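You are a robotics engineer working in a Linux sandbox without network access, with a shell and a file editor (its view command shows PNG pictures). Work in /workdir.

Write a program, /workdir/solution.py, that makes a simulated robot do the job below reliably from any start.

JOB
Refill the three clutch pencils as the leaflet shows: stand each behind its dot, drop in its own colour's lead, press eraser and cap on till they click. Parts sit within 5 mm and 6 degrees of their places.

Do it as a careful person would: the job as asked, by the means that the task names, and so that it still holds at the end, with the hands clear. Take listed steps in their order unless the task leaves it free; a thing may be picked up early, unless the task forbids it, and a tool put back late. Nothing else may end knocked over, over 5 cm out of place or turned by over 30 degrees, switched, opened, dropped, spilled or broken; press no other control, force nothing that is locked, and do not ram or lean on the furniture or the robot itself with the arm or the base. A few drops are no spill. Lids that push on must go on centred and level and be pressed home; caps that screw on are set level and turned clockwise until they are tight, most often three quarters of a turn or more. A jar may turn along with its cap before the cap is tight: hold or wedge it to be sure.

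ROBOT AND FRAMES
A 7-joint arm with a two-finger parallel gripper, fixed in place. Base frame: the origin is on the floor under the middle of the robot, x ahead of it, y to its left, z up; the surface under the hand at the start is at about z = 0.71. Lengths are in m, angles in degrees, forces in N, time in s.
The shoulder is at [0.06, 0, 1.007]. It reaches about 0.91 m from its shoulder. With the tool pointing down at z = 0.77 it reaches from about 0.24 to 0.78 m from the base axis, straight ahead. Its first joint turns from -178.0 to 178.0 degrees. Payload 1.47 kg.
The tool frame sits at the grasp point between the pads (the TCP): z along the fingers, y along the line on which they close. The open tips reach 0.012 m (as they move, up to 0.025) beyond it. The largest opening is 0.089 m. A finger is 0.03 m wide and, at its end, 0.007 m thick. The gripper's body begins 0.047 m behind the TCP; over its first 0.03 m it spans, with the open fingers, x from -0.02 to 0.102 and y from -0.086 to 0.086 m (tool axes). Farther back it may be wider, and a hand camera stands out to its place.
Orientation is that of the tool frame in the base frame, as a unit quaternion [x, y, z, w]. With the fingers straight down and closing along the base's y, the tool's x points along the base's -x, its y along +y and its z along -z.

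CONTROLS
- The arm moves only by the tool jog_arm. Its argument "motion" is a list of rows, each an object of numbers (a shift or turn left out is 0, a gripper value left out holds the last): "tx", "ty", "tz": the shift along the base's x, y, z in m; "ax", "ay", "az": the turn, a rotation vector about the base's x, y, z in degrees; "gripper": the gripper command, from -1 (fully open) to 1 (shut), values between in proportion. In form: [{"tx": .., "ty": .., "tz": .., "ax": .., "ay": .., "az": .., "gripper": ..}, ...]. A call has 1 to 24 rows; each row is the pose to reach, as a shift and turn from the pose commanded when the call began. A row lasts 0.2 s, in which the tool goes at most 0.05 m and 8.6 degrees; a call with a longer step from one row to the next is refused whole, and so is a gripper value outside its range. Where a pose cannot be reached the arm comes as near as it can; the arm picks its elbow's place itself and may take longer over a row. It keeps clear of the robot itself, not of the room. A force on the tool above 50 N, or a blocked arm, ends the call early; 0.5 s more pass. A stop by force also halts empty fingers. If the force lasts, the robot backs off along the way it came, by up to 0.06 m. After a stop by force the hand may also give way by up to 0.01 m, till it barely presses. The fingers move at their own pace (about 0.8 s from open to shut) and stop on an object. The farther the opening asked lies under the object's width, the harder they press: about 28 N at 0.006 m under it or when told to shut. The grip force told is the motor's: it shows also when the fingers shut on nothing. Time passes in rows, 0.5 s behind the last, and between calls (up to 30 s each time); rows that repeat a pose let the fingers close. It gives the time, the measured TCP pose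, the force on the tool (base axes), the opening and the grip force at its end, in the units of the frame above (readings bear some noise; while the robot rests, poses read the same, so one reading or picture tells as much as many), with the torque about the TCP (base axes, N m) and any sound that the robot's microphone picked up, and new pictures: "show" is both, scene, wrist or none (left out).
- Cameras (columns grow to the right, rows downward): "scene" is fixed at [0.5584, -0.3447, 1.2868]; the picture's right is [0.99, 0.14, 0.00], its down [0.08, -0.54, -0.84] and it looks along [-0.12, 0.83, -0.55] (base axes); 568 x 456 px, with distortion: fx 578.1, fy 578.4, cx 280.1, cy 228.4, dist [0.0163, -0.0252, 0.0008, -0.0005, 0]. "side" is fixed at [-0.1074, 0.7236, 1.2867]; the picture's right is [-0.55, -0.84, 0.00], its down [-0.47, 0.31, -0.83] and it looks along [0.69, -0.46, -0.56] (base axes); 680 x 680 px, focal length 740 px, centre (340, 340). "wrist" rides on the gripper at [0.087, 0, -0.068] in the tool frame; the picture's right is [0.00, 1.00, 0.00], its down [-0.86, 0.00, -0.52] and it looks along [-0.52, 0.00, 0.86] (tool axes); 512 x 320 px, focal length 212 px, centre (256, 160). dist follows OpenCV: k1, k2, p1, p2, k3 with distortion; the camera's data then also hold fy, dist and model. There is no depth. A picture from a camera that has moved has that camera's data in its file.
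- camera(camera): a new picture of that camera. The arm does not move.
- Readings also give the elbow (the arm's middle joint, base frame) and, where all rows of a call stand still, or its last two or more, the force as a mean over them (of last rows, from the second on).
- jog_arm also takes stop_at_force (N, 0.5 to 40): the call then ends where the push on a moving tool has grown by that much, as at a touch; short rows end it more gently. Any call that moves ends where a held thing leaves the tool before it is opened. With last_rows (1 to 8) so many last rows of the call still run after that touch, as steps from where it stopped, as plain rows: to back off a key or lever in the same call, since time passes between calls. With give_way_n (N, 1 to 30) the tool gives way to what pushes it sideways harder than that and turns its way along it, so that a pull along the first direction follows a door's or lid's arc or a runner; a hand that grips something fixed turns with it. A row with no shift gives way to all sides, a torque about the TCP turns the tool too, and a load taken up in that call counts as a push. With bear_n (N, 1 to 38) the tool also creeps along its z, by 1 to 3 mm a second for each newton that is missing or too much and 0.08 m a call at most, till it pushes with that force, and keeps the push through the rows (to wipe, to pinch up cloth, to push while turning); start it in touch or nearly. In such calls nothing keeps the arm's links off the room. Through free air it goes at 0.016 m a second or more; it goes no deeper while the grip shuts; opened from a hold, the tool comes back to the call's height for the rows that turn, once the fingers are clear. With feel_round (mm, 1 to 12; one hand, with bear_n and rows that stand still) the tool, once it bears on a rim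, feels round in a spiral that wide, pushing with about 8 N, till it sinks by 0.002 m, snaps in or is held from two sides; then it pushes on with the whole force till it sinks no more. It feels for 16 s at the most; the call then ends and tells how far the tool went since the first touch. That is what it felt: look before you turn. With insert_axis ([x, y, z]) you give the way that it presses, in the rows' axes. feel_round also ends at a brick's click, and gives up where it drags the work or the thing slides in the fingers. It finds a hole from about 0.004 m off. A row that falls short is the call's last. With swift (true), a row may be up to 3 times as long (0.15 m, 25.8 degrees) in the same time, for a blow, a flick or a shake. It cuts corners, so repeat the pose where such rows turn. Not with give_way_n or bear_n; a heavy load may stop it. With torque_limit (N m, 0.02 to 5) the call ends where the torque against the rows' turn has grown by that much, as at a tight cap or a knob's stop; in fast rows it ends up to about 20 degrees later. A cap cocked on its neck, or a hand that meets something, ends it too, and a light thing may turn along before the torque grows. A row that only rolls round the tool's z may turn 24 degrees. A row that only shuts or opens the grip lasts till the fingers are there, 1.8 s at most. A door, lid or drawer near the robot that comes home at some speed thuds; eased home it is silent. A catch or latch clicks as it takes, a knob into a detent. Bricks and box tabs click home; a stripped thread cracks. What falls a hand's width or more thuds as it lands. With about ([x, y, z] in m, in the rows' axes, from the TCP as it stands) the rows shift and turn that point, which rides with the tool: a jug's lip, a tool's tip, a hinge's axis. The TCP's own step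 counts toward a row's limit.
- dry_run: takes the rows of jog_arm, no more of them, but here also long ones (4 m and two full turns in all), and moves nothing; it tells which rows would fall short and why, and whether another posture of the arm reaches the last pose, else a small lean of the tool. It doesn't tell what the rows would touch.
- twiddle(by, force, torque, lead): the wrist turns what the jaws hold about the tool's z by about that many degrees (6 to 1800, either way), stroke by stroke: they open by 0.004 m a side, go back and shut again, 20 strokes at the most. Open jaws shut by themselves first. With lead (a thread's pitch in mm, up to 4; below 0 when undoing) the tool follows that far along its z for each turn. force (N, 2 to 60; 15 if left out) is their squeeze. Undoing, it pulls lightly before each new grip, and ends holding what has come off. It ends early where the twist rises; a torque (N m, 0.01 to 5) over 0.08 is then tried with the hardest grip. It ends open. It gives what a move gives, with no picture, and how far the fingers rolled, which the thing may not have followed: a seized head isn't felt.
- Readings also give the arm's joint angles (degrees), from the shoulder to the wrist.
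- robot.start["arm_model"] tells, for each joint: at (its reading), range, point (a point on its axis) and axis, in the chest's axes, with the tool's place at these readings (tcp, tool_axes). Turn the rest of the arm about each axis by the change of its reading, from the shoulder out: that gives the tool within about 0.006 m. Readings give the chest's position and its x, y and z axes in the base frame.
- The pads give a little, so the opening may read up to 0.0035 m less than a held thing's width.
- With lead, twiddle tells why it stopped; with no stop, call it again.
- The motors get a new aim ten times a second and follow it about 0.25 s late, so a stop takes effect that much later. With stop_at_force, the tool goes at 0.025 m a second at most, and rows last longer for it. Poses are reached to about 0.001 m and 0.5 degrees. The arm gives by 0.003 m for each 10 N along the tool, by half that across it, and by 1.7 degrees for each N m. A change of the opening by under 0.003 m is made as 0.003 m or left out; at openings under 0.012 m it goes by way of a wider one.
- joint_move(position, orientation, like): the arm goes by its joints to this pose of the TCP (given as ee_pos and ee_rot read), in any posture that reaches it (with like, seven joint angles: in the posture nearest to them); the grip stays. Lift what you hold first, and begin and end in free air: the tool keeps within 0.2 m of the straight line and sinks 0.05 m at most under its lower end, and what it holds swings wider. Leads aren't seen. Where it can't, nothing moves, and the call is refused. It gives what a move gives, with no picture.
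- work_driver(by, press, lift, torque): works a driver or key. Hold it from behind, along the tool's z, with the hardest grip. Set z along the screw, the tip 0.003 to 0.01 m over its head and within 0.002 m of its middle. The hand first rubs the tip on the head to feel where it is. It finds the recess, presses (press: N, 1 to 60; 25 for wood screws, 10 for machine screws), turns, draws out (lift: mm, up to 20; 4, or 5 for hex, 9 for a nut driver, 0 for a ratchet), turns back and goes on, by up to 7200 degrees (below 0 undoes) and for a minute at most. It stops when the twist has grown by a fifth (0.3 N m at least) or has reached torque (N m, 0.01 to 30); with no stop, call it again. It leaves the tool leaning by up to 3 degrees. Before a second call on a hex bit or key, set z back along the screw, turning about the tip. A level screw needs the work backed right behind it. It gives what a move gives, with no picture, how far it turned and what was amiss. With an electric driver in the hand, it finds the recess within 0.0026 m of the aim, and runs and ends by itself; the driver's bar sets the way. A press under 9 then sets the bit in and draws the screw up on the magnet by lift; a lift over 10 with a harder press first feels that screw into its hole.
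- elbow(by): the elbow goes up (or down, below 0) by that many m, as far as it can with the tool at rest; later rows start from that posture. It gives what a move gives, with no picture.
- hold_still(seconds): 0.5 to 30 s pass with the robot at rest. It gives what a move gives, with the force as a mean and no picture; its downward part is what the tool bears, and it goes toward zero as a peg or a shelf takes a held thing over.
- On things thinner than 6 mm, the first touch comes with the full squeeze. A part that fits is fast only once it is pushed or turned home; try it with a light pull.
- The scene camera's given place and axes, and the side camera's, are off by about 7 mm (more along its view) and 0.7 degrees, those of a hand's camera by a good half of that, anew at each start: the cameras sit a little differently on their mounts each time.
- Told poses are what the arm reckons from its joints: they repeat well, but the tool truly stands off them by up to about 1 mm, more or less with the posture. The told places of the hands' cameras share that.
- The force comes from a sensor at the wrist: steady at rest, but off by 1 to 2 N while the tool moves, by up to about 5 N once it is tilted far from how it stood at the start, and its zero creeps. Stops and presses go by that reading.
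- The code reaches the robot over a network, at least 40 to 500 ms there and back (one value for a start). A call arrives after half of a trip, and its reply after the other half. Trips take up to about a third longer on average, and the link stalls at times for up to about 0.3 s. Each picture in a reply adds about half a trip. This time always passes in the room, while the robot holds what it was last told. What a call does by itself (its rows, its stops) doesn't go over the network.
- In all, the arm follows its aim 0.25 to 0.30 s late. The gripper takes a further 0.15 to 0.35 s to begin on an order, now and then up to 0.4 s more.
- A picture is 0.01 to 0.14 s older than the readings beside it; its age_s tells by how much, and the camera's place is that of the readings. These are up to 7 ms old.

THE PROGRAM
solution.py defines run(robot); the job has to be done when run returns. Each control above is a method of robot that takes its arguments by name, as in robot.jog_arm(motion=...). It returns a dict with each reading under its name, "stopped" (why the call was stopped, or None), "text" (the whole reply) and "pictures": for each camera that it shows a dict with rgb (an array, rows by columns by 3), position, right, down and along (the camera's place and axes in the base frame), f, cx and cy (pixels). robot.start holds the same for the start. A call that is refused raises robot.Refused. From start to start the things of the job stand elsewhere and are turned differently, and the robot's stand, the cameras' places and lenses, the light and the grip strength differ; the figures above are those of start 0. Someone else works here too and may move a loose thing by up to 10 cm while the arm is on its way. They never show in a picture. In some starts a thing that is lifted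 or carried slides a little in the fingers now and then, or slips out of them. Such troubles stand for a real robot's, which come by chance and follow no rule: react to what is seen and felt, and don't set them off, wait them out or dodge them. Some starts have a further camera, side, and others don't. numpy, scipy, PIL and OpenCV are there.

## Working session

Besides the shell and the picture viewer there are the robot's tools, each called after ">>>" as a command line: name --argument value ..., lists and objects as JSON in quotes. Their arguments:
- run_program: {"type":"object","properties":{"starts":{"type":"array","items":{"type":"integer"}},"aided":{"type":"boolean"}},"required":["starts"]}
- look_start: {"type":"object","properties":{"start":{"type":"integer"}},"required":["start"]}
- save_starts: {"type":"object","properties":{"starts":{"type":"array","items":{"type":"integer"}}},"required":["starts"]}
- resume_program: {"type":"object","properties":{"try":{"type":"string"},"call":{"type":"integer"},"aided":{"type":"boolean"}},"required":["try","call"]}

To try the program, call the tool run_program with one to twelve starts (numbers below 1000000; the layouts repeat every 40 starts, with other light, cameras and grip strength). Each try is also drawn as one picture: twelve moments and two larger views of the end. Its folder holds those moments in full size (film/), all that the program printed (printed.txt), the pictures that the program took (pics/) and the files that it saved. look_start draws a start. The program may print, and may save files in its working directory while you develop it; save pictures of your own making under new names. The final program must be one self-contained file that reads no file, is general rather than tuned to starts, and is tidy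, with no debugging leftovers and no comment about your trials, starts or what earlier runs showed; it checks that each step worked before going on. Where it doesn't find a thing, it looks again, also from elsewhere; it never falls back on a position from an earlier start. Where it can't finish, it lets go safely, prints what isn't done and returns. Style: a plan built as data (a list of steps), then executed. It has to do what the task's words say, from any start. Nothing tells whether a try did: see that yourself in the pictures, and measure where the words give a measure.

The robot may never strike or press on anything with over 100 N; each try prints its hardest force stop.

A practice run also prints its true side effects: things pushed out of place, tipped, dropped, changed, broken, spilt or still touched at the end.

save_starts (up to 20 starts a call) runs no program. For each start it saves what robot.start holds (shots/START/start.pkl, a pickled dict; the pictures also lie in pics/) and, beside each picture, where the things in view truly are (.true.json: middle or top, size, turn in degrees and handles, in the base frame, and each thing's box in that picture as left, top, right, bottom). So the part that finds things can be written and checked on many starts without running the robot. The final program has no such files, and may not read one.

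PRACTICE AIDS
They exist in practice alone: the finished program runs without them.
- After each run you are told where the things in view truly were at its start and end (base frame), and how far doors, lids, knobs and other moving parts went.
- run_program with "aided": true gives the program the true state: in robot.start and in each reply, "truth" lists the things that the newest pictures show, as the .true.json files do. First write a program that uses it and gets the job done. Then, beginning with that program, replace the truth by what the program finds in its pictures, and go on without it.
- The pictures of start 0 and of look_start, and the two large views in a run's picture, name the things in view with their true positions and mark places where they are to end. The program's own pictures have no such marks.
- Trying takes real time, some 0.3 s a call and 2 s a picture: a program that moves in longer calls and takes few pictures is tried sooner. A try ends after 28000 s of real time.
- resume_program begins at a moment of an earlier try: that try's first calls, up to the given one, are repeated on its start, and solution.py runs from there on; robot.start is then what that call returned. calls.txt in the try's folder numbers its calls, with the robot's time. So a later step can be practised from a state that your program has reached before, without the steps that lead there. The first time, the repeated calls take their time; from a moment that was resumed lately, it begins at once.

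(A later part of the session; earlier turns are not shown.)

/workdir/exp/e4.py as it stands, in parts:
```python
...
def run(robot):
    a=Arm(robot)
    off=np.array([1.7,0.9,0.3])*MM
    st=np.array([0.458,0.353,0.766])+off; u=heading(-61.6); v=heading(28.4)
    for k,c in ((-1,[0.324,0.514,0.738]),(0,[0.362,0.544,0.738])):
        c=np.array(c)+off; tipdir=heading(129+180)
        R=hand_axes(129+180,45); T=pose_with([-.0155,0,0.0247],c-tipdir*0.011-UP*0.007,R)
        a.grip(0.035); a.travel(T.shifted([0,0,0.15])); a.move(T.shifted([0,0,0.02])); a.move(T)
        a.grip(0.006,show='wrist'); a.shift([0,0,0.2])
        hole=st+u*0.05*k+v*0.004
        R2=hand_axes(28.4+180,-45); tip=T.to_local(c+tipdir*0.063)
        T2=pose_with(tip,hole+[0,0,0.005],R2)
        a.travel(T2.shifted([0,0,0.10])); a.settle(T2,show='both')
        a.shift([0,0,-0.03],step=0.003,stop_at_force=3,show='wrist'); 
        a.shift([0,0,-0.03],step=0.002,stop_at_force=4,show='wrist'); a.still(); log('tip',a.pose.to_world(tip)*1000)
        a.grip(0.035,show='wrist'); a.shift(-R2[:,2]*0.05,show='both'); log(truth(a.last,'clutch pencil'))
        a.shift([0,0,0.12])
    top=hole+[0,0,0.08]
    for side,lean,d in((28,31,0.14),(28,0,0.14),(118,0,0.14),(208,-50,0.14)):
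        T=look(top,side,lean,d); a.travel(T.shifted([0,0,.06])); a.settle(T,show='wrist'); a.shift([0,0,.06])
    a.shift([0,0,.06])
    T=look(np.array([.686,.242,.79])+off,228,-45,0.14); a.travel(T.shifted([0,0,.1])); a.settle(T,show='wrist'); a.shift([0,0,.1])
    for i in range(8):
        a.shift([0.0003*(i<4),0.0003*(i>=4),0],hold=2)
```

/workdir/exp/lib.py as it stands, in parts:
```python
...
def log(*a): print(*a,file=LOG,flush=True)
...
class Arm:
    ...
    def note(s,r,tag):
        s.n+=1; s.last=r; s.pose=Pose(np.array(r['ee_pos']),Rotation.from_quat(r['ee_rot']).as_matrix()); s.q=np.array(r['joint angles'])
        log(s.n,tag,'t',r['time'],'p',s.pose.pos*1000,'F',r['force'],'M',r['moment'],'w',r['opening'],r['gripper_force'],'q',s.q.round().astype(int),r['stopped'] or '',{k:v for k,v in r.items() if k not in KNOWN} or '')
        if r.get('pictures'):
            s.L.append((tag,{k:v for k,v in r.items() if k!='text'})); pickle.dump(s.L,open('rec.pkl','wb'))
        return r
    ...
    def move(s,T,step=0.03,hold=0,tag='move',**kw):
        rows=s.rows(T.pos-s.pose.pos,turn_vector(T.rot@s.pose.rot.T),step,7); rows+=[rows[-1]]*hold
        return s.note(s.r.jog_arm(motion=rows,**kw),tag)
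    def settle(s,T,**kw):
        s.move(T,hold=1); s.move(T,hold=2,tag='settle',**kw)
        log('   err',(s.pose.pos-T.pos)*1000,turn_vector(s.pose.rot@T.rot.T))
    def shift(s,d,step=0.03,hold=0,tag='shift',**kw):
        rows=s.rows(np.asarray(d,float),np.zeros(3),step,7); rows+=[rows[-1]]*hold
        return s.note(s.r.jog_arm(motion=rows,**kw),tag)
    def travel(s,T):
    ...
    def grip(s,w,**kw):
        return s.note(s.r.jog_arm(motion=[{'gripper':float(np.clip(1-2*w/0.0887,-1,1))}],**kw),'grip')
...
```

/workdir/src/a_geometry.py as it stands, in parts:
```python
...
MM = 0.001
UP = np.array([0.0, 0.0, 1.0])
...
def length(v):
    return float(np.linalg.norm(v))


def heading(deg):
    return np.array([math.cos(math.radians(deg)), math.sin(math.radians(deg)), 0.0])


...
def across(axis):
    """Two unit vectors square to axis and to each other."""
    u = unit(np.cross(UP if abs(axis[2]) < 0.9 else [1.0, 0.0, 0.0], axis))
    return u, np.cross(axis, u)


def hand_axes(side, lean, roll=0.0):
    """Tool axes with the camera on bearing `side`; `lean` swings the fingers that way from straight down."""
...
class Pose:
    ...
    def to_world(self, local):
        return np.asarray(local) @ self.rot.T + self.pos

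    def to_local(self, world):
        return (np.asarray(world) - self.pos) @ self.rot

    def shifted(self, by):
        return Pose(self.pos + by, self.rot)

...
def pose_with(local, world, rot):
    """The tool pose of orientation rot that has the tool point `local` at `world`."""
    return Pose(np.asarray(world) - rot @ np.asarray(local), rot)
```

View /workdir/tmp/a.png

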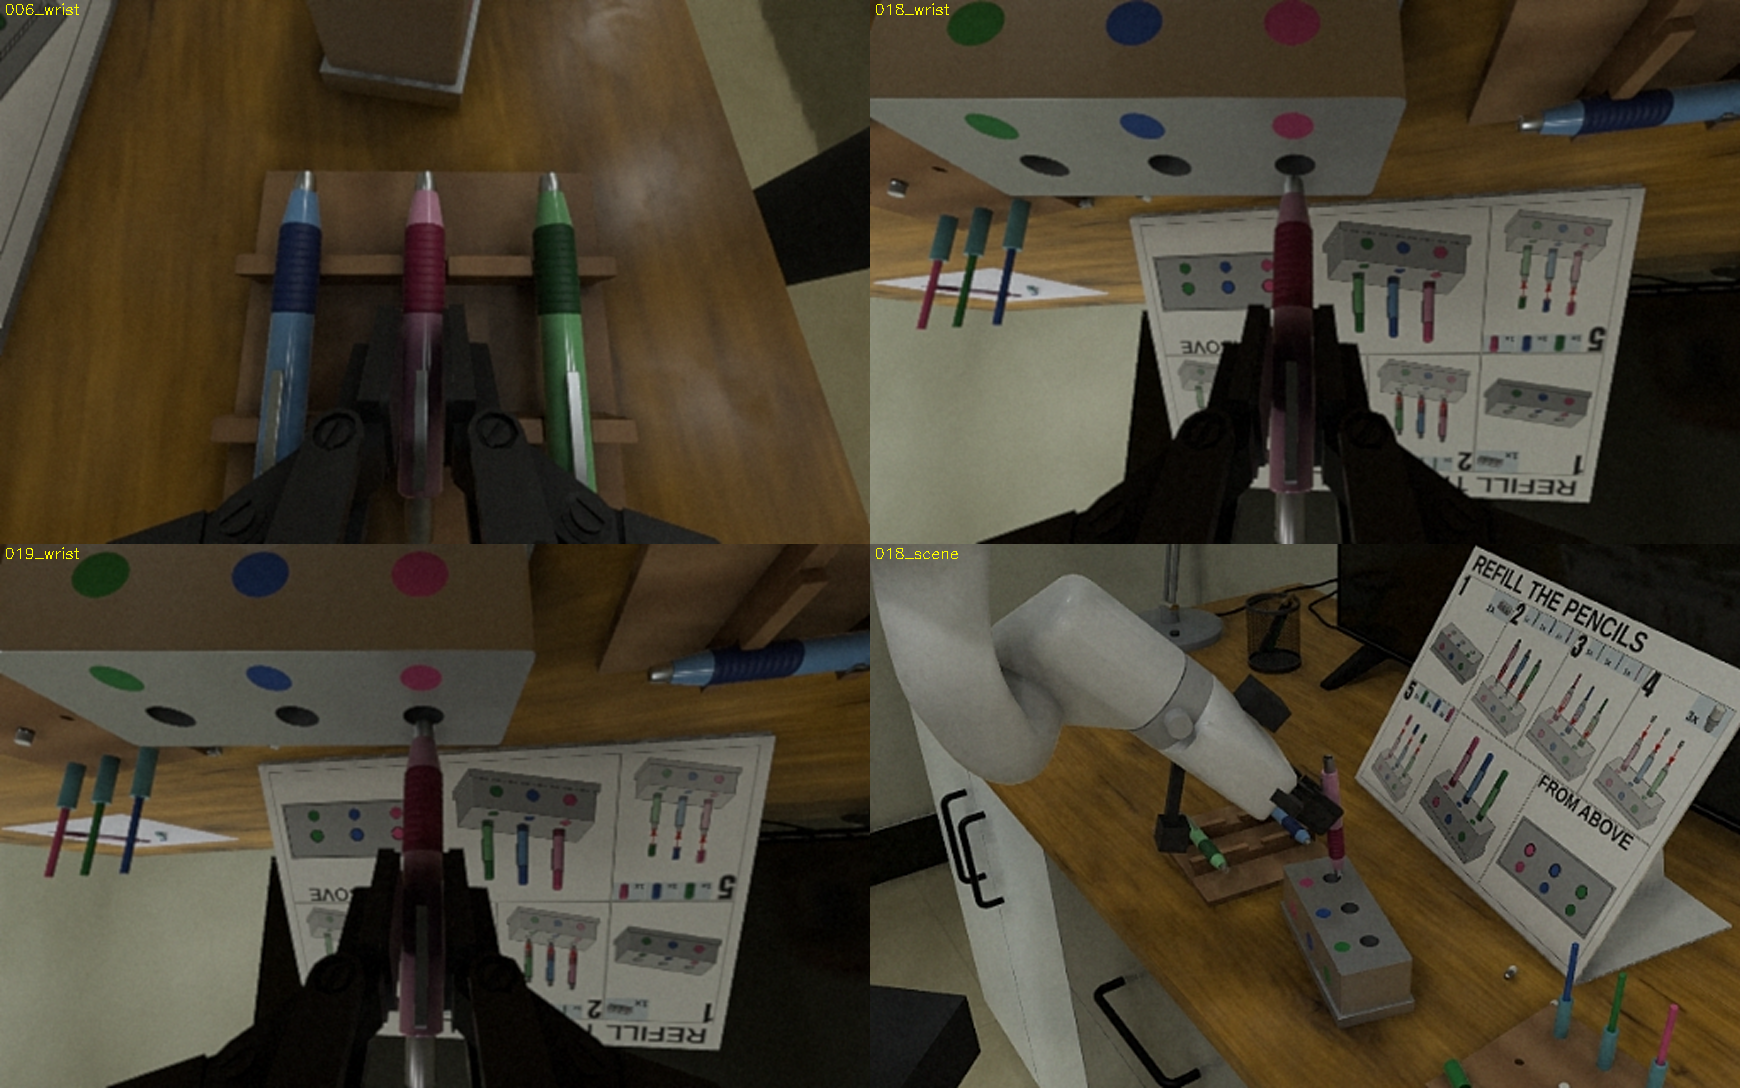

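```bash
cd /workdir; cat > tmp/viz.py <<'E'
import sys,pickle; sys.path.insert(0,'/workdir/src')
from b_kinematics import *
np.set_printoptions(suppress=True,precision=2,linewidth=200)
CAM0=Pose(np.array([0.0864,0,-0.067]),np.column_stack([[0,1,0],[-0.8562,0,-0.5166],[-0.5166,0,0.8562]]))
M0=Pose(CAM0.pos+np.array([-3.23,3.65,-3.44])*MM,Rotation.from_rotvec(np.radians([-0.36,0.18,-0.12])).as_matrix()@CAM0.rot)
def tool(r): return Pose(np.array(r['ee_pos']),Rotation.from_quat(r['ee_rot']).as_matrix())
def cam(r,M=M0): T=tool(r); return Pose(T.to_world(M.pos),T.rot@M.rot)
def proj(C,P): X=C.to_local(np.atleast_2d(P)); return X[:,:2]/X[:,2:]*211.7+[255.5,159.5]
def circle(c,ax,r): u,v=across(ax); t=np.linspace(0,2*np.pi,40)[:,None]; return c+r*(np.cos(t)*u+np.sin(t)*v)
def crop(r,centre,half,curves=(),size=600,gamma=.7):
    C=cam(r); uv=proj(C,centre)[0]; sc=size/2/half
    A=np.array([[sc,0,size/2-sc*uv[0]],[0,sc,size/2-sc*uv[1]]])
    im=cv2.warpAffine(r['pictures']['wrist']['rgb'][:,:,::-1],A,(size,size),flags=cv2.INTER_CUBIC); im=(255*(im/255.)**gamma).astype(np.uint8)
    for c in curves: cv2.polylines(im,[np.round((proj(C,c)*sc+A[:,2])*16).astype(np.int32)],False,(0,255,255),1,cv2.LINE_AA,4)
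    return im
E
cat > tmp/t.py <<'E'
from viz import *
L=pickle.load(open('/workdir/runs/006_start0/rec.pkl','rb')); print([t for t,r in L])
off=np.array([1.7,0.9,0.3])*MM
c=np.array([0.324,0.514,0.738])+off; d=heading(309); T=tool(L[1][1])
st=np.array([0.458,0.353,0.766])+off; hole=st-heading(-61.6)*0.05+heading(28.4)*0.004
ims=[]
for i in (1,2,3):
    r=L[i][1]; P=tool(r); cc=P.to_world(T.to_local(c)); dd=P.rot@T.rot.T@d
    cur=[circle(cc+dd*(s-63)*MM,dd,rad*MM) for s,rad in((0,4.8),(12,7.3),(70,7.3),(104,7.3),(118,4.5),(126,3.4))]+[circle(hole,UP,.00815)]
    ims.append(crop(r,cc+dd*.04,60,cur))
cv2.imwrite('/workdir/tmp/a.png',np.hstack(ims))
E
cd tmp; python3 t.py
```

```text
['start', 'grip', 'settle', 'shift', 'shift', 'grip', 'shift']
```

View /workdir/tmp/a.png

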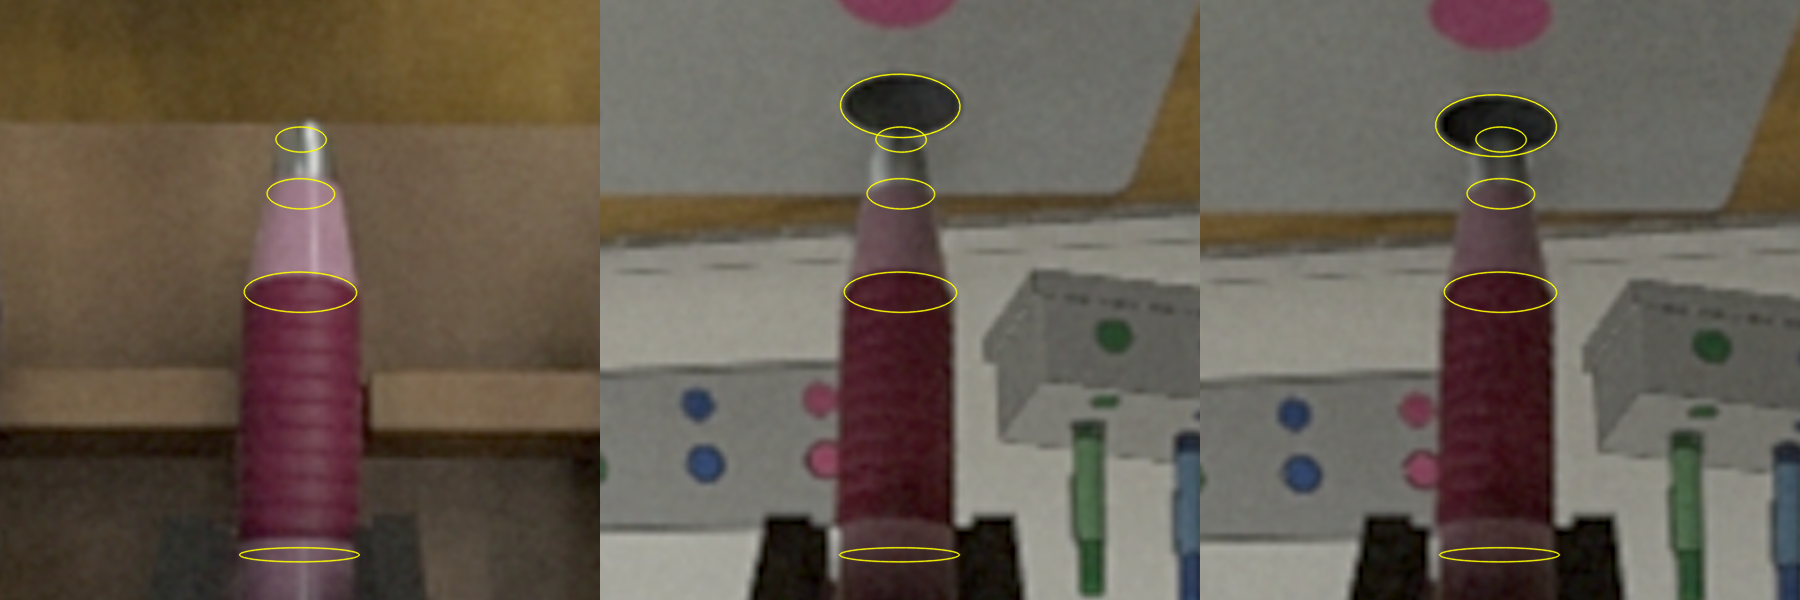

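```bash
cd /workdir
python3 - <<'E'
s=open('/workdir/exp/e4.py').read()
s=s.replace("hand_axes(129+180,45); T=pose_with([-.0155,0,0.0247],c-tipdir*0.011-UP*0.007,R)","hand_axes(129+180,30); T=pose_with([-.0155,0,0.0247],c-tipdir*0.015-UP*0.012,R)").replace("hand_axes(28.4+180,-45)","hand_axes(28.4+180,-60)").replace("a.shift([0,0,0.2])","a.shift([0,0,0.2],show='wrist')")
open('/workdir/exp/e4.py','w').write(s)
E
cp exp/e4.py solution.py; cat > tmp/lg.sh <<'E'
#!/bin/bash
# short view of the newest experiment log
R=${2:-$(ls -d /workdir/runs/* | tail -1)}; echo $R
grep -v -E 'want|travel' $R/log.txt | sed 's/ M \[[^]]*\]//; s/ q \[[^]]*\]//; s/the force on the tool changed by as much as was asked[^{]*/FORCE /g; s/{.stopped in row[^}]*}//' | cut -c1-${W:-260} | tail -n +${1:-1}
ls $R/pics/*png | xargs -n1 basename | xargs
E
chmod +x tmp/lg.sh
```

```text
(no output)
```

>>> run_program --starts '[0]' --aided true

```text
start 0: the program ran to its end; ended at 115 s after 63 calls; force stops 0; side effects: none; picture: runs/007_start0/film.png
truly, at the start (base frame, m): pencil stand middle [0.458, 0.353, 0.738], turned -62.0 degrees; clutch pencil middle [0.324, 0.514, 0.738], turned 129.0 degrees; colour lead middle [0.72, 0.212, 0.769], turned -42.0 degrees; clutch pencil middle [0.362, 0.544, 0.738], turned 129.0 degrees; colour lead middle [0.653, 0.272, 0.769], turned -42.0 degrees; clutch pencil middle [0.287, 0.484, 0.738], turned 129.0 degrees; colour lead middle [0.686, 0.242, 0.769], turned -42.0 degrees; eraser plug middle [0.653, 0.311, 0.714], turned 43.0 degrees; push cap middle [0.653, 0.137, 0.735], turned -42.0 degrees; eraser plug middle [0.653, 0.204, 0.723], turned -42.0 degrees; push cap middle [0.619, 0.15, 0.728], turned -143.0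 degrees; eraser plug middle [0.611, 0.352, 0.714], turned -18.0 degrees; push cap middle [0.571, 0.203, 0.728], turned -147.0 degrees; pencil rest middle [0.322, 0.516, 0.723], turned -51.0 degrees
truly, at the end (base frame, m): pencil stand middle [0.458, 0.353, 0.738], turned -62.0 degrees; clutch pencil middle [0.439, 0.4, 0.785], turned -152.0 degrees; colour lead middle [0.72, 0.212, 0.769], turned -42.0 degrees; clutch pencil middle [0.462, 0.355, 0.785], turned -151.0 degrees; colour lead middle [0.653, 0.272, 0.769], turned -42.0 degrees; clutch pencil middle [0.288, 0.484, 0.738], turned 129.0 degrees; colour lead middle [0.686, 0.242, 0.769], turned -42.0 degrees; eraser plug middle [0.653, 0.311, 0.714], turned 43.0 degrees; push cap middle [0.653, 0.137, 0.735], turned -42.0 degrees; eraser plug middle [0.653, 0.204, 0.723], turned -42.0 degrees; push cap middle [0.619, 0.15, 0.728], turned -143.0 degrees; eraser plug middle [0.611, 0.352, 0.714], turned -18.0 degrees; push cap middle [0.571, 0.203, 0.728], turned -147.0 degrees; refill rack middle [0.653, 0.204, 0.735], turned -42.0 degrees; pencil leaflet middle [0.621, 0.573, 0.843], turned -54.0 degrees
truly, parts that move: top grey drawer slides from 0 (shut) to 400 (open) mm: 0 at the start, 0 to 0 on the way, 0 at the end; remote volume down button slides from 0 (shut) to 2 (open) mm: -0 at the start, -0 to -0 on the way, -0 at the end
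```

```bash
cd /workdir; W=200 tmp/lg.sh 6
```

```text
/workdir/runs/007_start0
6 shift t 14.1 p [317.2 525.4 955.6] F [0.2, 0.4, -0.7] w 0.0135 19.2  
refused it found no way there; nothing moved
9 move t 21.0 p [424.3 391.8 848.1] F [-0.2, -0.3, 1.4] w 0.0135 18.9  
10 settle t 22.4 p [424.2 391.7 848.2] F [-0.2, -0.2, 1.3] w 0.0135 19.2  {'mean force': [-0.2, -0.24, 1.39]}
   err [-0.16  0.07 -0.03] [0.03 0.05 0.25]
11 shift t 25.4 p [424.  391.3 817.8] F [-0.5, -0.4, 1.2] w 0.0135 19.0  
12 shift t 28.4 p [423.6 391.3 799.9] F [-0.8, -0.3, 2.1] w 0.0135 19.4 stopped in row 11: FORCE {'stopped in row 11': "FORCE 
13 still t 29.8 p [423.9 391.3 800. ] F [-2.0, -0.5, 2.3] w 0.0135 19.2  {'mean force': [-1.48, -0.49, 1.99]}
tip [438.67 399.29 723.  ]
14 grip t 31.1 p [424.1 391.9 800. ] F [-0.4, -0.4, 1.5] w 0.0352 0.0  {'mean force': [-0.59, -0.25, 1.68]}
15 shift t 32.4 p [386.2 370.3 824.9] F [-0.3, -0.2, 1.5] w 0.0352 0.0  
[{'name': 'clutch pencil', 'centre': [0.439, 0.4, 0.785], 'size': [0.016, 0.014, 0.126], 'yaw': -152.0, 'tilt': 0, 'foot_top_z': [0.722, 0.848]}, {'name': 'clutch pencil', 'centre': [0.362, 0.544, 0.7
16 shift t 34.2 p [386.  370.8 945. ] F [-0.3, -0.1, 1.2] w 0.0352 0.0  
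17 grip t 35.1 p [386.2 371.  944.8] F [0.0, 0.0, 1.7] w 0.0352 0.0  {'mean force': [-0.04, -0.15, 1.52]}
19 move t 40.7 p [355.3 555.3 775.3] F [0.0, 0.5, -0.5] w 0.0352 0.1  
20 move t 41.7 p [354.8 555.8 756.4] F [0.0, 0.4, 0.3] w 0.0352 0.0  
21 grip t 43.2 p [354.6 555.6 755.7] F [0.0, 0.2, -0.2] w 0.0135 19.4  {'mean force': [0.09, 0.24, -0.15]}
22 shift t 46.3 p [354.8 555.7 955.1] F [0.0, 0.5, -0.4] w 0.0135 19.3  
refused it found no way there; nothing moved
25 move t 54.1 p [448.4 348.1 847.7] F [-0.4, -0.4, 1.1] w 0.0135 19.3  
26 settle t 55.5 p [448.2 346.9 847.7] F [-0.4, -0.2, 0.9] w 0.0135 19.6  {'mean force': [-0.49, -0.26, 1.0]}
   err [ 0.06 -0.75 -0.53] [-0.49  0.08 -0.04]
27 shift t 58.5 p [448.2 347.2 818.3] F [-0.1, -0.6, 1.0] w 0.0135 18.9  
28 shift t 61.8 p [447.7 347.4 799.2] F [-0.5, -0.7, 1.9] w 0.0135 18.8 stopped in row 12: FORCE {'stopped in row 12': "FORCE 
29 still t 63.1 p [447.8 347.6 799.2] F [-0.6, -0.5, 1.6] w 0.0135 19.4  {'mean force': [-0.6, -0.59, 1.51]}
tip [463.03 355.46 722.27]
30 grip t 64.5 p [447.8 347.6 799.2] F [-0.6, -0.5, 1.4] w 0.0352 0.1  {'mean force': [-0.52, -0.55, 1.47]}
31 shift t 65.7 p [409.6 326.7 824.4] F [-0.2, -0.2, 1.2] w 0.0352 0.1  
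[{'name': 'clutch pencil', 'centre': [0.439, 0.4, 0.785], 'size': [0.016, 0.014, 0.126], 'yaw': -152.0, 'tilt': 0, 'foot_top_z': [0.722, 0.848]}, {'name': 'clutch pencil', 'centre': [0.462, 0.355, 0.7
32 shift t 67.6 p [409.7 327.  944.7] F [-0.1, -0.3, 1.4] w 0.0352 0.1  
34 move t 72.4 p [428.6 337.5 884.6] F [-0.3, -0.3, 0.6] w 0.0352 0.1  
35 settle t 73.8 p [428.4 337.6 884.8] F [0.1, -0.1, 0.6] w 0.0352 0.0  {'mean force': [-0.2, -0.09, 0.76]}
   err [-0.12  0.25  0.43] [0.11 0.06 0.14]
36 shift t 75.0 p [428.2 337.6 943.8] F [-0.1, -0.1, 0.5] w 0.0352 0.0  
38 move t 78.5 p [450.8 349.9 898.7] F [-0.2, 0.1, 0.0] w 0.0352 0.0  
39 settle t 79.8 p [451.  348.6 899.7] F [-0.1, 0.2, -0.4] w 0.0352 0.2  {'mean force': [-0.27, 0.21, -0.2]}
   err [ 0.21 -0.59  0.53] [-0.14  0.08  0.02]
40 shift t 81.1 p [450.5 348.5 958.8] F [-0.2, -0.1, -0.1] w 0.0352 0.2  
42 move t 85.4 p [469.4 343.7 898.9] F [0.0, 0.1, -0.4] w 0.0352 0.0  
43 settle t 86.7 p [469.4 343.7 899.1] F [0.1, -0.1, -0.2] w 0.0352 0.0  {'mean force': [0.02, 0.03, -0.17]}
   err [-0.43  0.33 -0.07] [ 0.    0.   -0.42]
44 shift t 88.0 p [469.1 343.3 959.1] F [0.3, 0.0, -0.6] w 0.0352 0.0  
46 move t 92.5 p [435.5 341.3 891. ] F [0.1, -0.1, 0.9] w 0.0352 0.0  
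47 settle t 93.9 p [435.6 341.2 891.2] F [-0.2, -0.1, 1.2] w 0.0352 0.1  {'mean force': [-0.22, -0.15, 1.22]}
   err [0.15 0.16 0.13] [-0.01  0.41 -0.24]
48 shift t 95.1 p [435.3 340.7 951. ] F [-0.3, -0.1, 0.6] w 0.0352 0.0  
49 shift t 96.5 p [ 435.5  341.2 1011.6] F [-0.6, 0.1, 1.3] w 0.0352 0.0  
51 move t 100.5 p [668.6 223.4 838.5] F [-0.4, -0.3, 0.7] w 0.0352 0.0  
52 settle t 101.9 p [669.9 222.4 837.8] F [-0.3, -0.2, 1.3] w 0.0352 0.1  {'mean force': [-0.37, -0.08, 1.18]}
   err [ 0.55 -0.12  0.16] [-0.04  0.1  -0.23]
53 shift t 103.7 p [669.5 222.4 938.3] F [-0.1, -0.1, 0.8] w 0.0352 0.1  
54 shift t 105.1 p [669.2 222.7 937.5] F [0.0, -0.1, 0.8] w 0.0352 0.1  {'mean force': [-0.03, -0.29, 0.78]}
55 shift t 106.4 p [670.4 222.9 937.7] F [-0.3, -0.6, 0.7] w 0.0352 0.0  {'mean force': [-0.24, -0.62, 0.89]}
56 shift t 107.8 p [670.4 222.9 937.7] F [-0.3, -0.5, 0.8] w 0.0352 0.1  {'mean force': [-0.29, -0.67, 0.92]}
57 shift t 109.1 p [670.4 222.9 937.7] F [-0.4, -0.8, 0.8] w 0.0352 0.1  {'mean force': [-0.31, -0.66, 0.91]}
58 shift t 110.5 p [670.4 222.9 937.7] F [-0.1, -0.7, 1.0] w 0.0352 0.1  {'mean force': [-0.28, -0.69, 0.92]}
59 shift t 111.8 p [670.4 222.9 937.7] F [-0.2, -0.6, 0.7] w 0.0352 0.1  {'mean force': [-0.3, -0.73, 0.94]}
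60 shift t 113.2 p [671.  223.8 937.5] F [-0.1, -0.2, 1.2] w 0.0352 0.1  {'mean force': [-0.07, -0.3, 1.09]}
61 shift t 114.5 p [671.  223.8 937.6] F [-0.2, -0.1, 1.0] w 0.0352 0.0  {'mean force': [-0.15, -0.17, 1.13]}
000_scene.png 000_side.png 000_wrist.png 006_wrist.png 007_wrist.png 014_scene.png 014_wrist.png 015_wrist.png 016_wrist.png 019_wrist.png 020_scene.png 020_wrist.png 027_wrist.png 028_wrist.png 035_scene.png 035_wrist.png 036_wrist.png 037_wrist.png 040_wrist.png 041_scene.png 041_wrist.png 046_wrist.png 051_wrist.png 056_wrist.png 061_wrist.png 067_wrist.png
```

```bash
cd /workdir; cat > tmp/t.py <<'E'
from viz import *
L=pickle.load(open('/workdir/runs/007_start0/rec.pkl','rb')); print([t for t,r in L])
off=np.array([1.7,0.9,0.3])*MM
st=np.array([0.458,0.353,0.766])+off; hole=st+heading(28.4)*0.004; top=hole+[0,0,.082]
ims=[crop(L[i][1],top,30,[circle(top,UP,.005)] if i==-4 else [],size=480) for i in(-5,-4,-3,-2)]
ims2=[crop(L[-1][1],np.array([.686,.242,z])+off,30,size=480) for z in(.816,.76)]+[crop(L[-4][1],top,120,size=480),crop(L[-2][1],top,120,size=480)]
cv2.imwrite('/workdir/tmp/a.png',np.vstack([np.hstack(ims),np.hstack(ims2)]))
E
cd tmp; python3 t.py
```

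```text
['start', 'grip', 'shift', 'settle', 'shift', 'shift', 'grip', 'shift', 'grip', 'shift', 'settle', 'shift', 'shift', 'grip', 'shift', 'settle', 'settle', 'settle', 'settle', 'settle']
```

View /workdir/tmp/a.png

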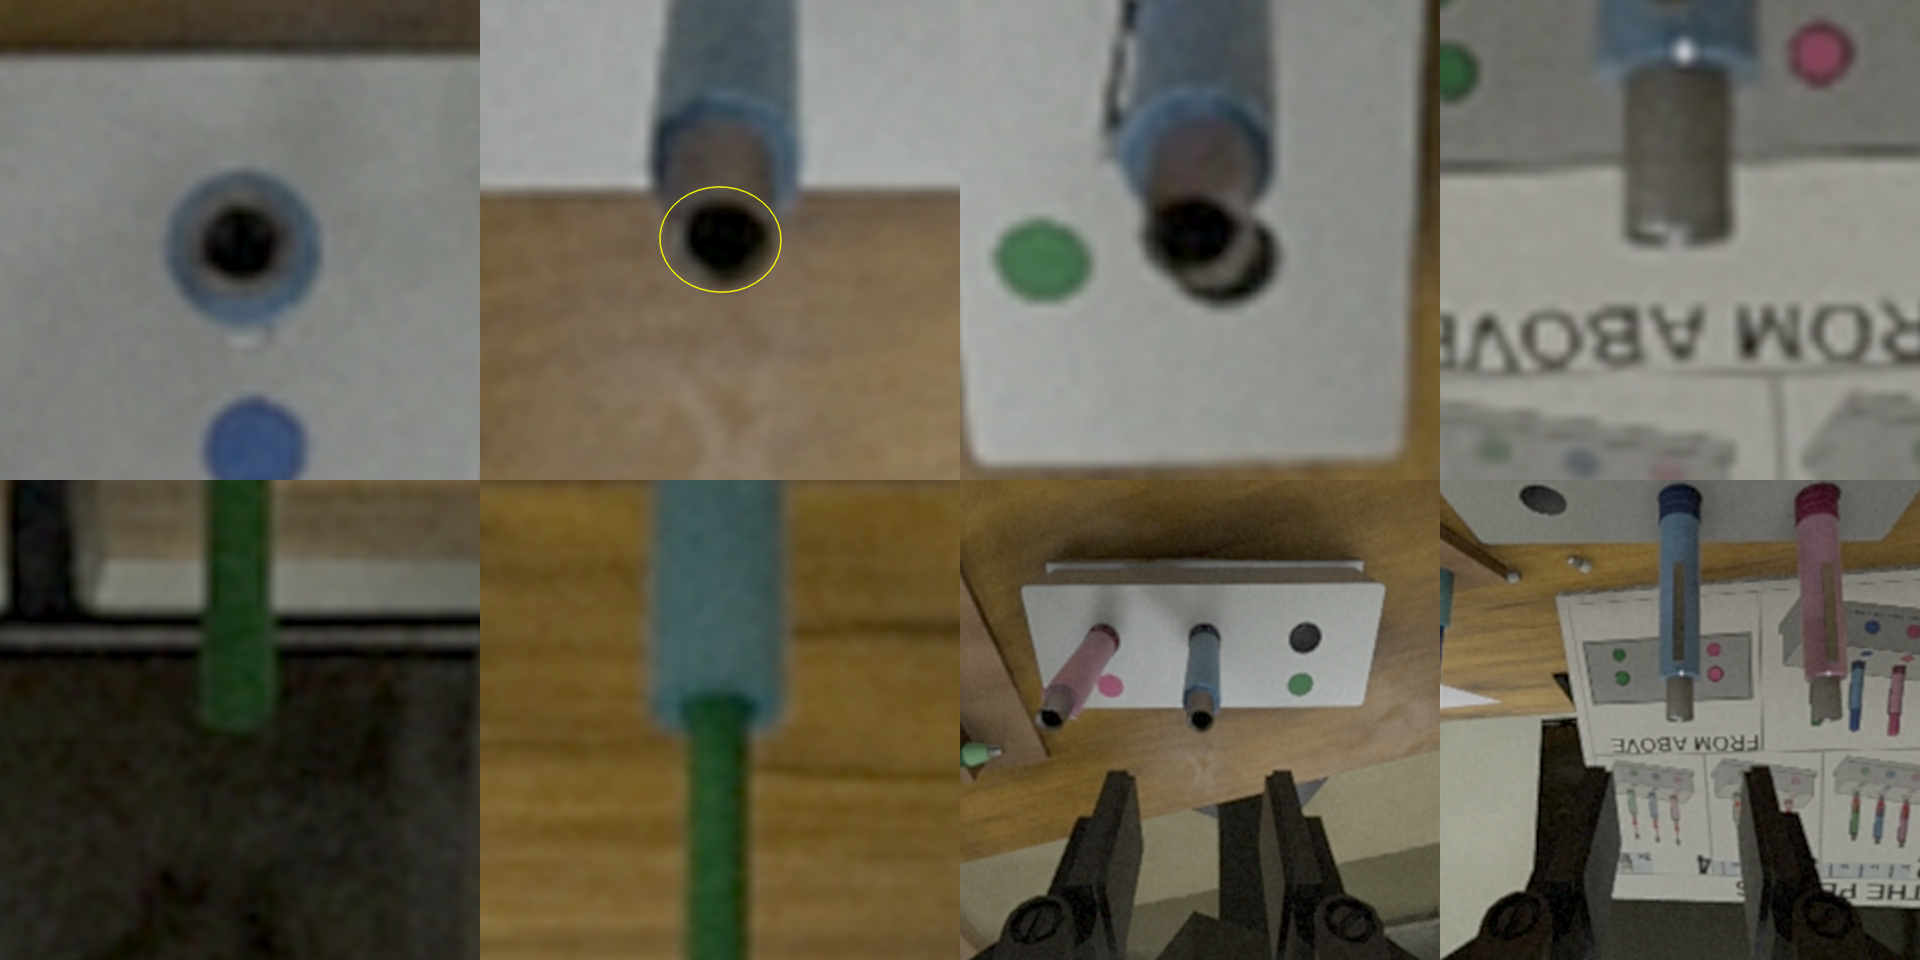

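```bash
cd /workdir; cat >> exp/lib.py <<'E'
def exact(a,local,world,R,tol=0.00025,tries=6):
    """bring tool point to world within tol (horizontally)"""
    T=pose_with(local,world,R)
    for i in range(tries):
        a.move(T,hold=1,tag='  fine')
        e=a.pose.to_world(local)-world
        if length(e[:2])<tol: break
    log('   exact err',e*1000,i+1); return e
OFF=np.array([1.7,0.9,0.3])*MM
ST=np.array([0.458,0.353,0.766])+OFF
def top(k): return ST+heading(-61.6)*0.05*k+heading(28.4)*0.004+[0,0,0.082]
E
cat > exp/e5.py <<'E'
import sys; sys.path.insert(0,'/workdir/exp')
from lib import *
def run(robot):
    a=Arm(robot)
    c=np.array([.653,.272,.816])+OFF
    R=hand_axes(48+180,-20); T=pose_with([0,0,0.012],c-UP*0.008,R)
    a.grip(0.03); a.travel(T.shifted([0,0,0.1])); a.settle(T.shifted([0,0,0.04]),show='wrist'); a.settle(T,show='wrist')
    a.grip(0.002,show='wrist'); G=a.pose; a.shift([0,0,0.045],step=.01,show='wrist'); a.shift([0,0,0.15],show='wrist')
    tip=G.to_local(c-UP*0.095)
    R=hand_axes(28+180,-20); a.travel(pose_with(tip,top(0)+UP*0.04,R))
    for d in (0,1,-1,2,-2,3):
        exact(a,tip,top(0)+UP*0.003+heading(118)*d*MM,R)
        a.shift([0,0,-0.010],step=0.001,stop_at_force=2.5,show='wrist',tag='try %d'%d); log('   tip',(a.pose.to_world(tip)-top(0))*1000)
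        a.shift([0,0,0.010])
    exact(a,tip,top(0)+UP*0.001+heading(118)*2*MM,R)
    a.note(a.r.jog_arm(motion=[{}]*3,bear_n=5,feel_round=4,insert_axis=[0,0,-1],show='wrist'),'feel'); log('   tip',(a.pose.to_world(tip)-top(0))*1000); log(a.last['text'])
E
cp exp/e5.py solution.py; sed -n '49,52p' runs/007_start0/calls.txt
```

```text
49 96.5 s jog_arm
50 98.8 s joint_move
51 100.5 s jog_arm
52 101.9 s jog_arm
```

>>> resume_program --try "007_start0" --call 51 --aided true

```text
start 0: the program crashed; ended at 121 s after 14 calls; force stops 0; side effects: clutch blue lead is still touched; picture: runs/008_start0/film.png
truly, at the start (base frame, m): pencil stand middle [0.458, 0.353, 0.738], turned -62.0 degrees; clutch pencil middle [0.324, 0.514, 0.738], turned 129.0 degrees; colour lead middle [0.72, 0.212, 0.769], turned -42.0 degrees; clutch pencil middle [0.362, 0.544, 0.738], turned 129.0 degrees; colour lead middle [0.653, 0.272, 0.769], turned -42.0 degrees; clutch pencil middle [0.287, 0.484, 0.738], turned 129.0 degrees; colour lead middle [0.686, 0.242, 0.769], turned -42.0 degrees; eraser plug middle [0.653, 0.311, 0.714], turned 43.0 degrees; push cap middle [0.653, 0.137, 0.735], turned -42.0 degrees; eraser plug middle [0.653, 0.204, 0.723], turned -42.0 degrees; push cap middle [0.619, 0.15, 0.728], turned -143.0 degrees; eraser plug middle [0.611, 0.352, 0.714], turned -18.0 degrees; push cap middle [0.571, 0.203, 0.728], turned -147.0 degrees; pencil rest middle [0.322, 0.516, 0.723], turned -51.0 degrees
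truly, at the end (base frame, m): pencil stand middle [0.458, 0.353, 0.738], turned -62.0 degrees; clutch pencil middle [0.439, 0.4, 0.785], turned -151.0 degrees; colour lead middle [0.72, 0.211, 0.769], turned -42.0 degrees; clutch pencil middle [0.462, 0.355, 0.785], turned -151.0 degrees; colour lead middle [0.741, 0.42, 1.101], turned -52.0 degrees; clutch pencil middle [0.288, 0.484, 0.738], turned 129.0 degrees; colour lead middle [0.686, 0.241, 0.769], turned -42.0 degrees; eraser plug middle [0.653, 0.311, 0.714], turned 44.0 degrees; push cap middle [0.653, 0.137, 0.735], turned -42.0 degrees; eraser plug middle [0.653, 0.204, 0.723], turned -42.0 degrees; push cap middle [0.619, 0.15, 0.728], turned -143.0 degrees; eraser plug middle [0.611, 0.352, 0.714], turned -18.0 degrees; push cap middle [0.571, 0.203, 0.728], turned -146.0 degrees; pencil leaflet middle [0.621, 0.573, 0.843], turned -54.0 degrees; television middle [0.699, 0.752, 1.012], turned -45.0 degrees
truly, parts that move: top grey drawer slides from 0 (shut) to 400 (open) mm: 0 at the start, 0 to 0 on the way, 0 at the end; remote volume down button slides from 0 (shut) to 2 (open) mm: -0 at the start, -0 to -0 on the way, -0 at the end
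Traceback (most recent call last):
  File "solution.py", line 10, in run
    R=hand_axes(28+180,-20); a.travel(pose_with(tip,top(0)+UP*0.04,R))
                             ~~~~~~~~^^^^^^^^^^^^^^^^^^^^^^^^^^^^^^^^^
  File "/workdir/exp/lib.py", line 39, in travel
    raise RuntimeError
RuntimeError
```

```bash
cd /workdir; W=330 tmp/lg.sh 1 | grep -v fine
```

```text
/workdir/runs/008_start0
1 start t 98.4 p [668.7 222.9 838.3] F [0.0, -0.6, 0.8] w 0.0352 0.1  
1 grip t 99.5 p [668.5 223.1 838.3] F [0.0, 0.0, 1.0] w 0.0305 0.1  {'mean force': [-0.17, -0.23, 0.97]}
3 move t 106.7 p [651.5 268.9 859.3] F [0.1, -0.2, 0.3] w 0.0305 0.1  
4 settle t 108.0 p [652.6 269.9 859.4] F [0.0, 0.0, 0.2] w 0.0305 0.0  {'mean force': [-0.04, 0.01, 0.14]}
   err [ 0.65  0.05 -0.18] [0.26 0.06 0.12]
5 move t 109.5 p [651.6 270.3 820.2] F [0.0, -0.3, 0.7] w 0.0305 0.0  
6 settle t 110.9 p [652.  269.4 820.3] F [0.4, 0.2, 0.6] w 0.0305 0.1  {'mean force': [0.22, -0.06, 0.62]}
   err [ 0.05 -0.45  0.72] [-0.22 -0.03  0.15]
7 grip t 112.8 p [651.9 269.4 820.2] F [0.0, -0.2, 0.2] w 0.0055 26.2  {'mean force': [0.12, -0.23, 0.6]}
8 shift t 114.6 p [652.6 269.8 864.4] F [0.0, -0.3, 0.2] w 0.0055 26.5  
9 shift t 116.5 p [ 651.7  269.9 1014. ] F [0.1, -0.2, 0.2] w 0.0055 26.8  
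refused it found no way there; nothing moved
refused it found no way there; nothing moved
refused it found no way there; nothing moved
073_wrist.png 075_wrist.png 076_wrist.png 078_wrist.png 079_wrist.png
```

```bash
cd /workdir; ls; ls src exp tmp runs
```

```text
exp
pics
runs
shots
solution.py
src
start0
tmp
exp:
__pycache__
base.py
e1.py
e2.py
e3.py
e4.py
e5.py
lib.py

runs:
003_start0
004_start0
004_start1
004_start4
004_start7
005_start0
006_start0
007_start0
008_start0

src:
__pycache__
a_geometry.py
b_kinematics.py

tmp:
a.png
b.png
cal1.py
cal2.py
lay0.png
lay1.png
layouts.py
lg.sh
mont.py
overlay.py
overview.py
show.py
t.py
viz.py
```

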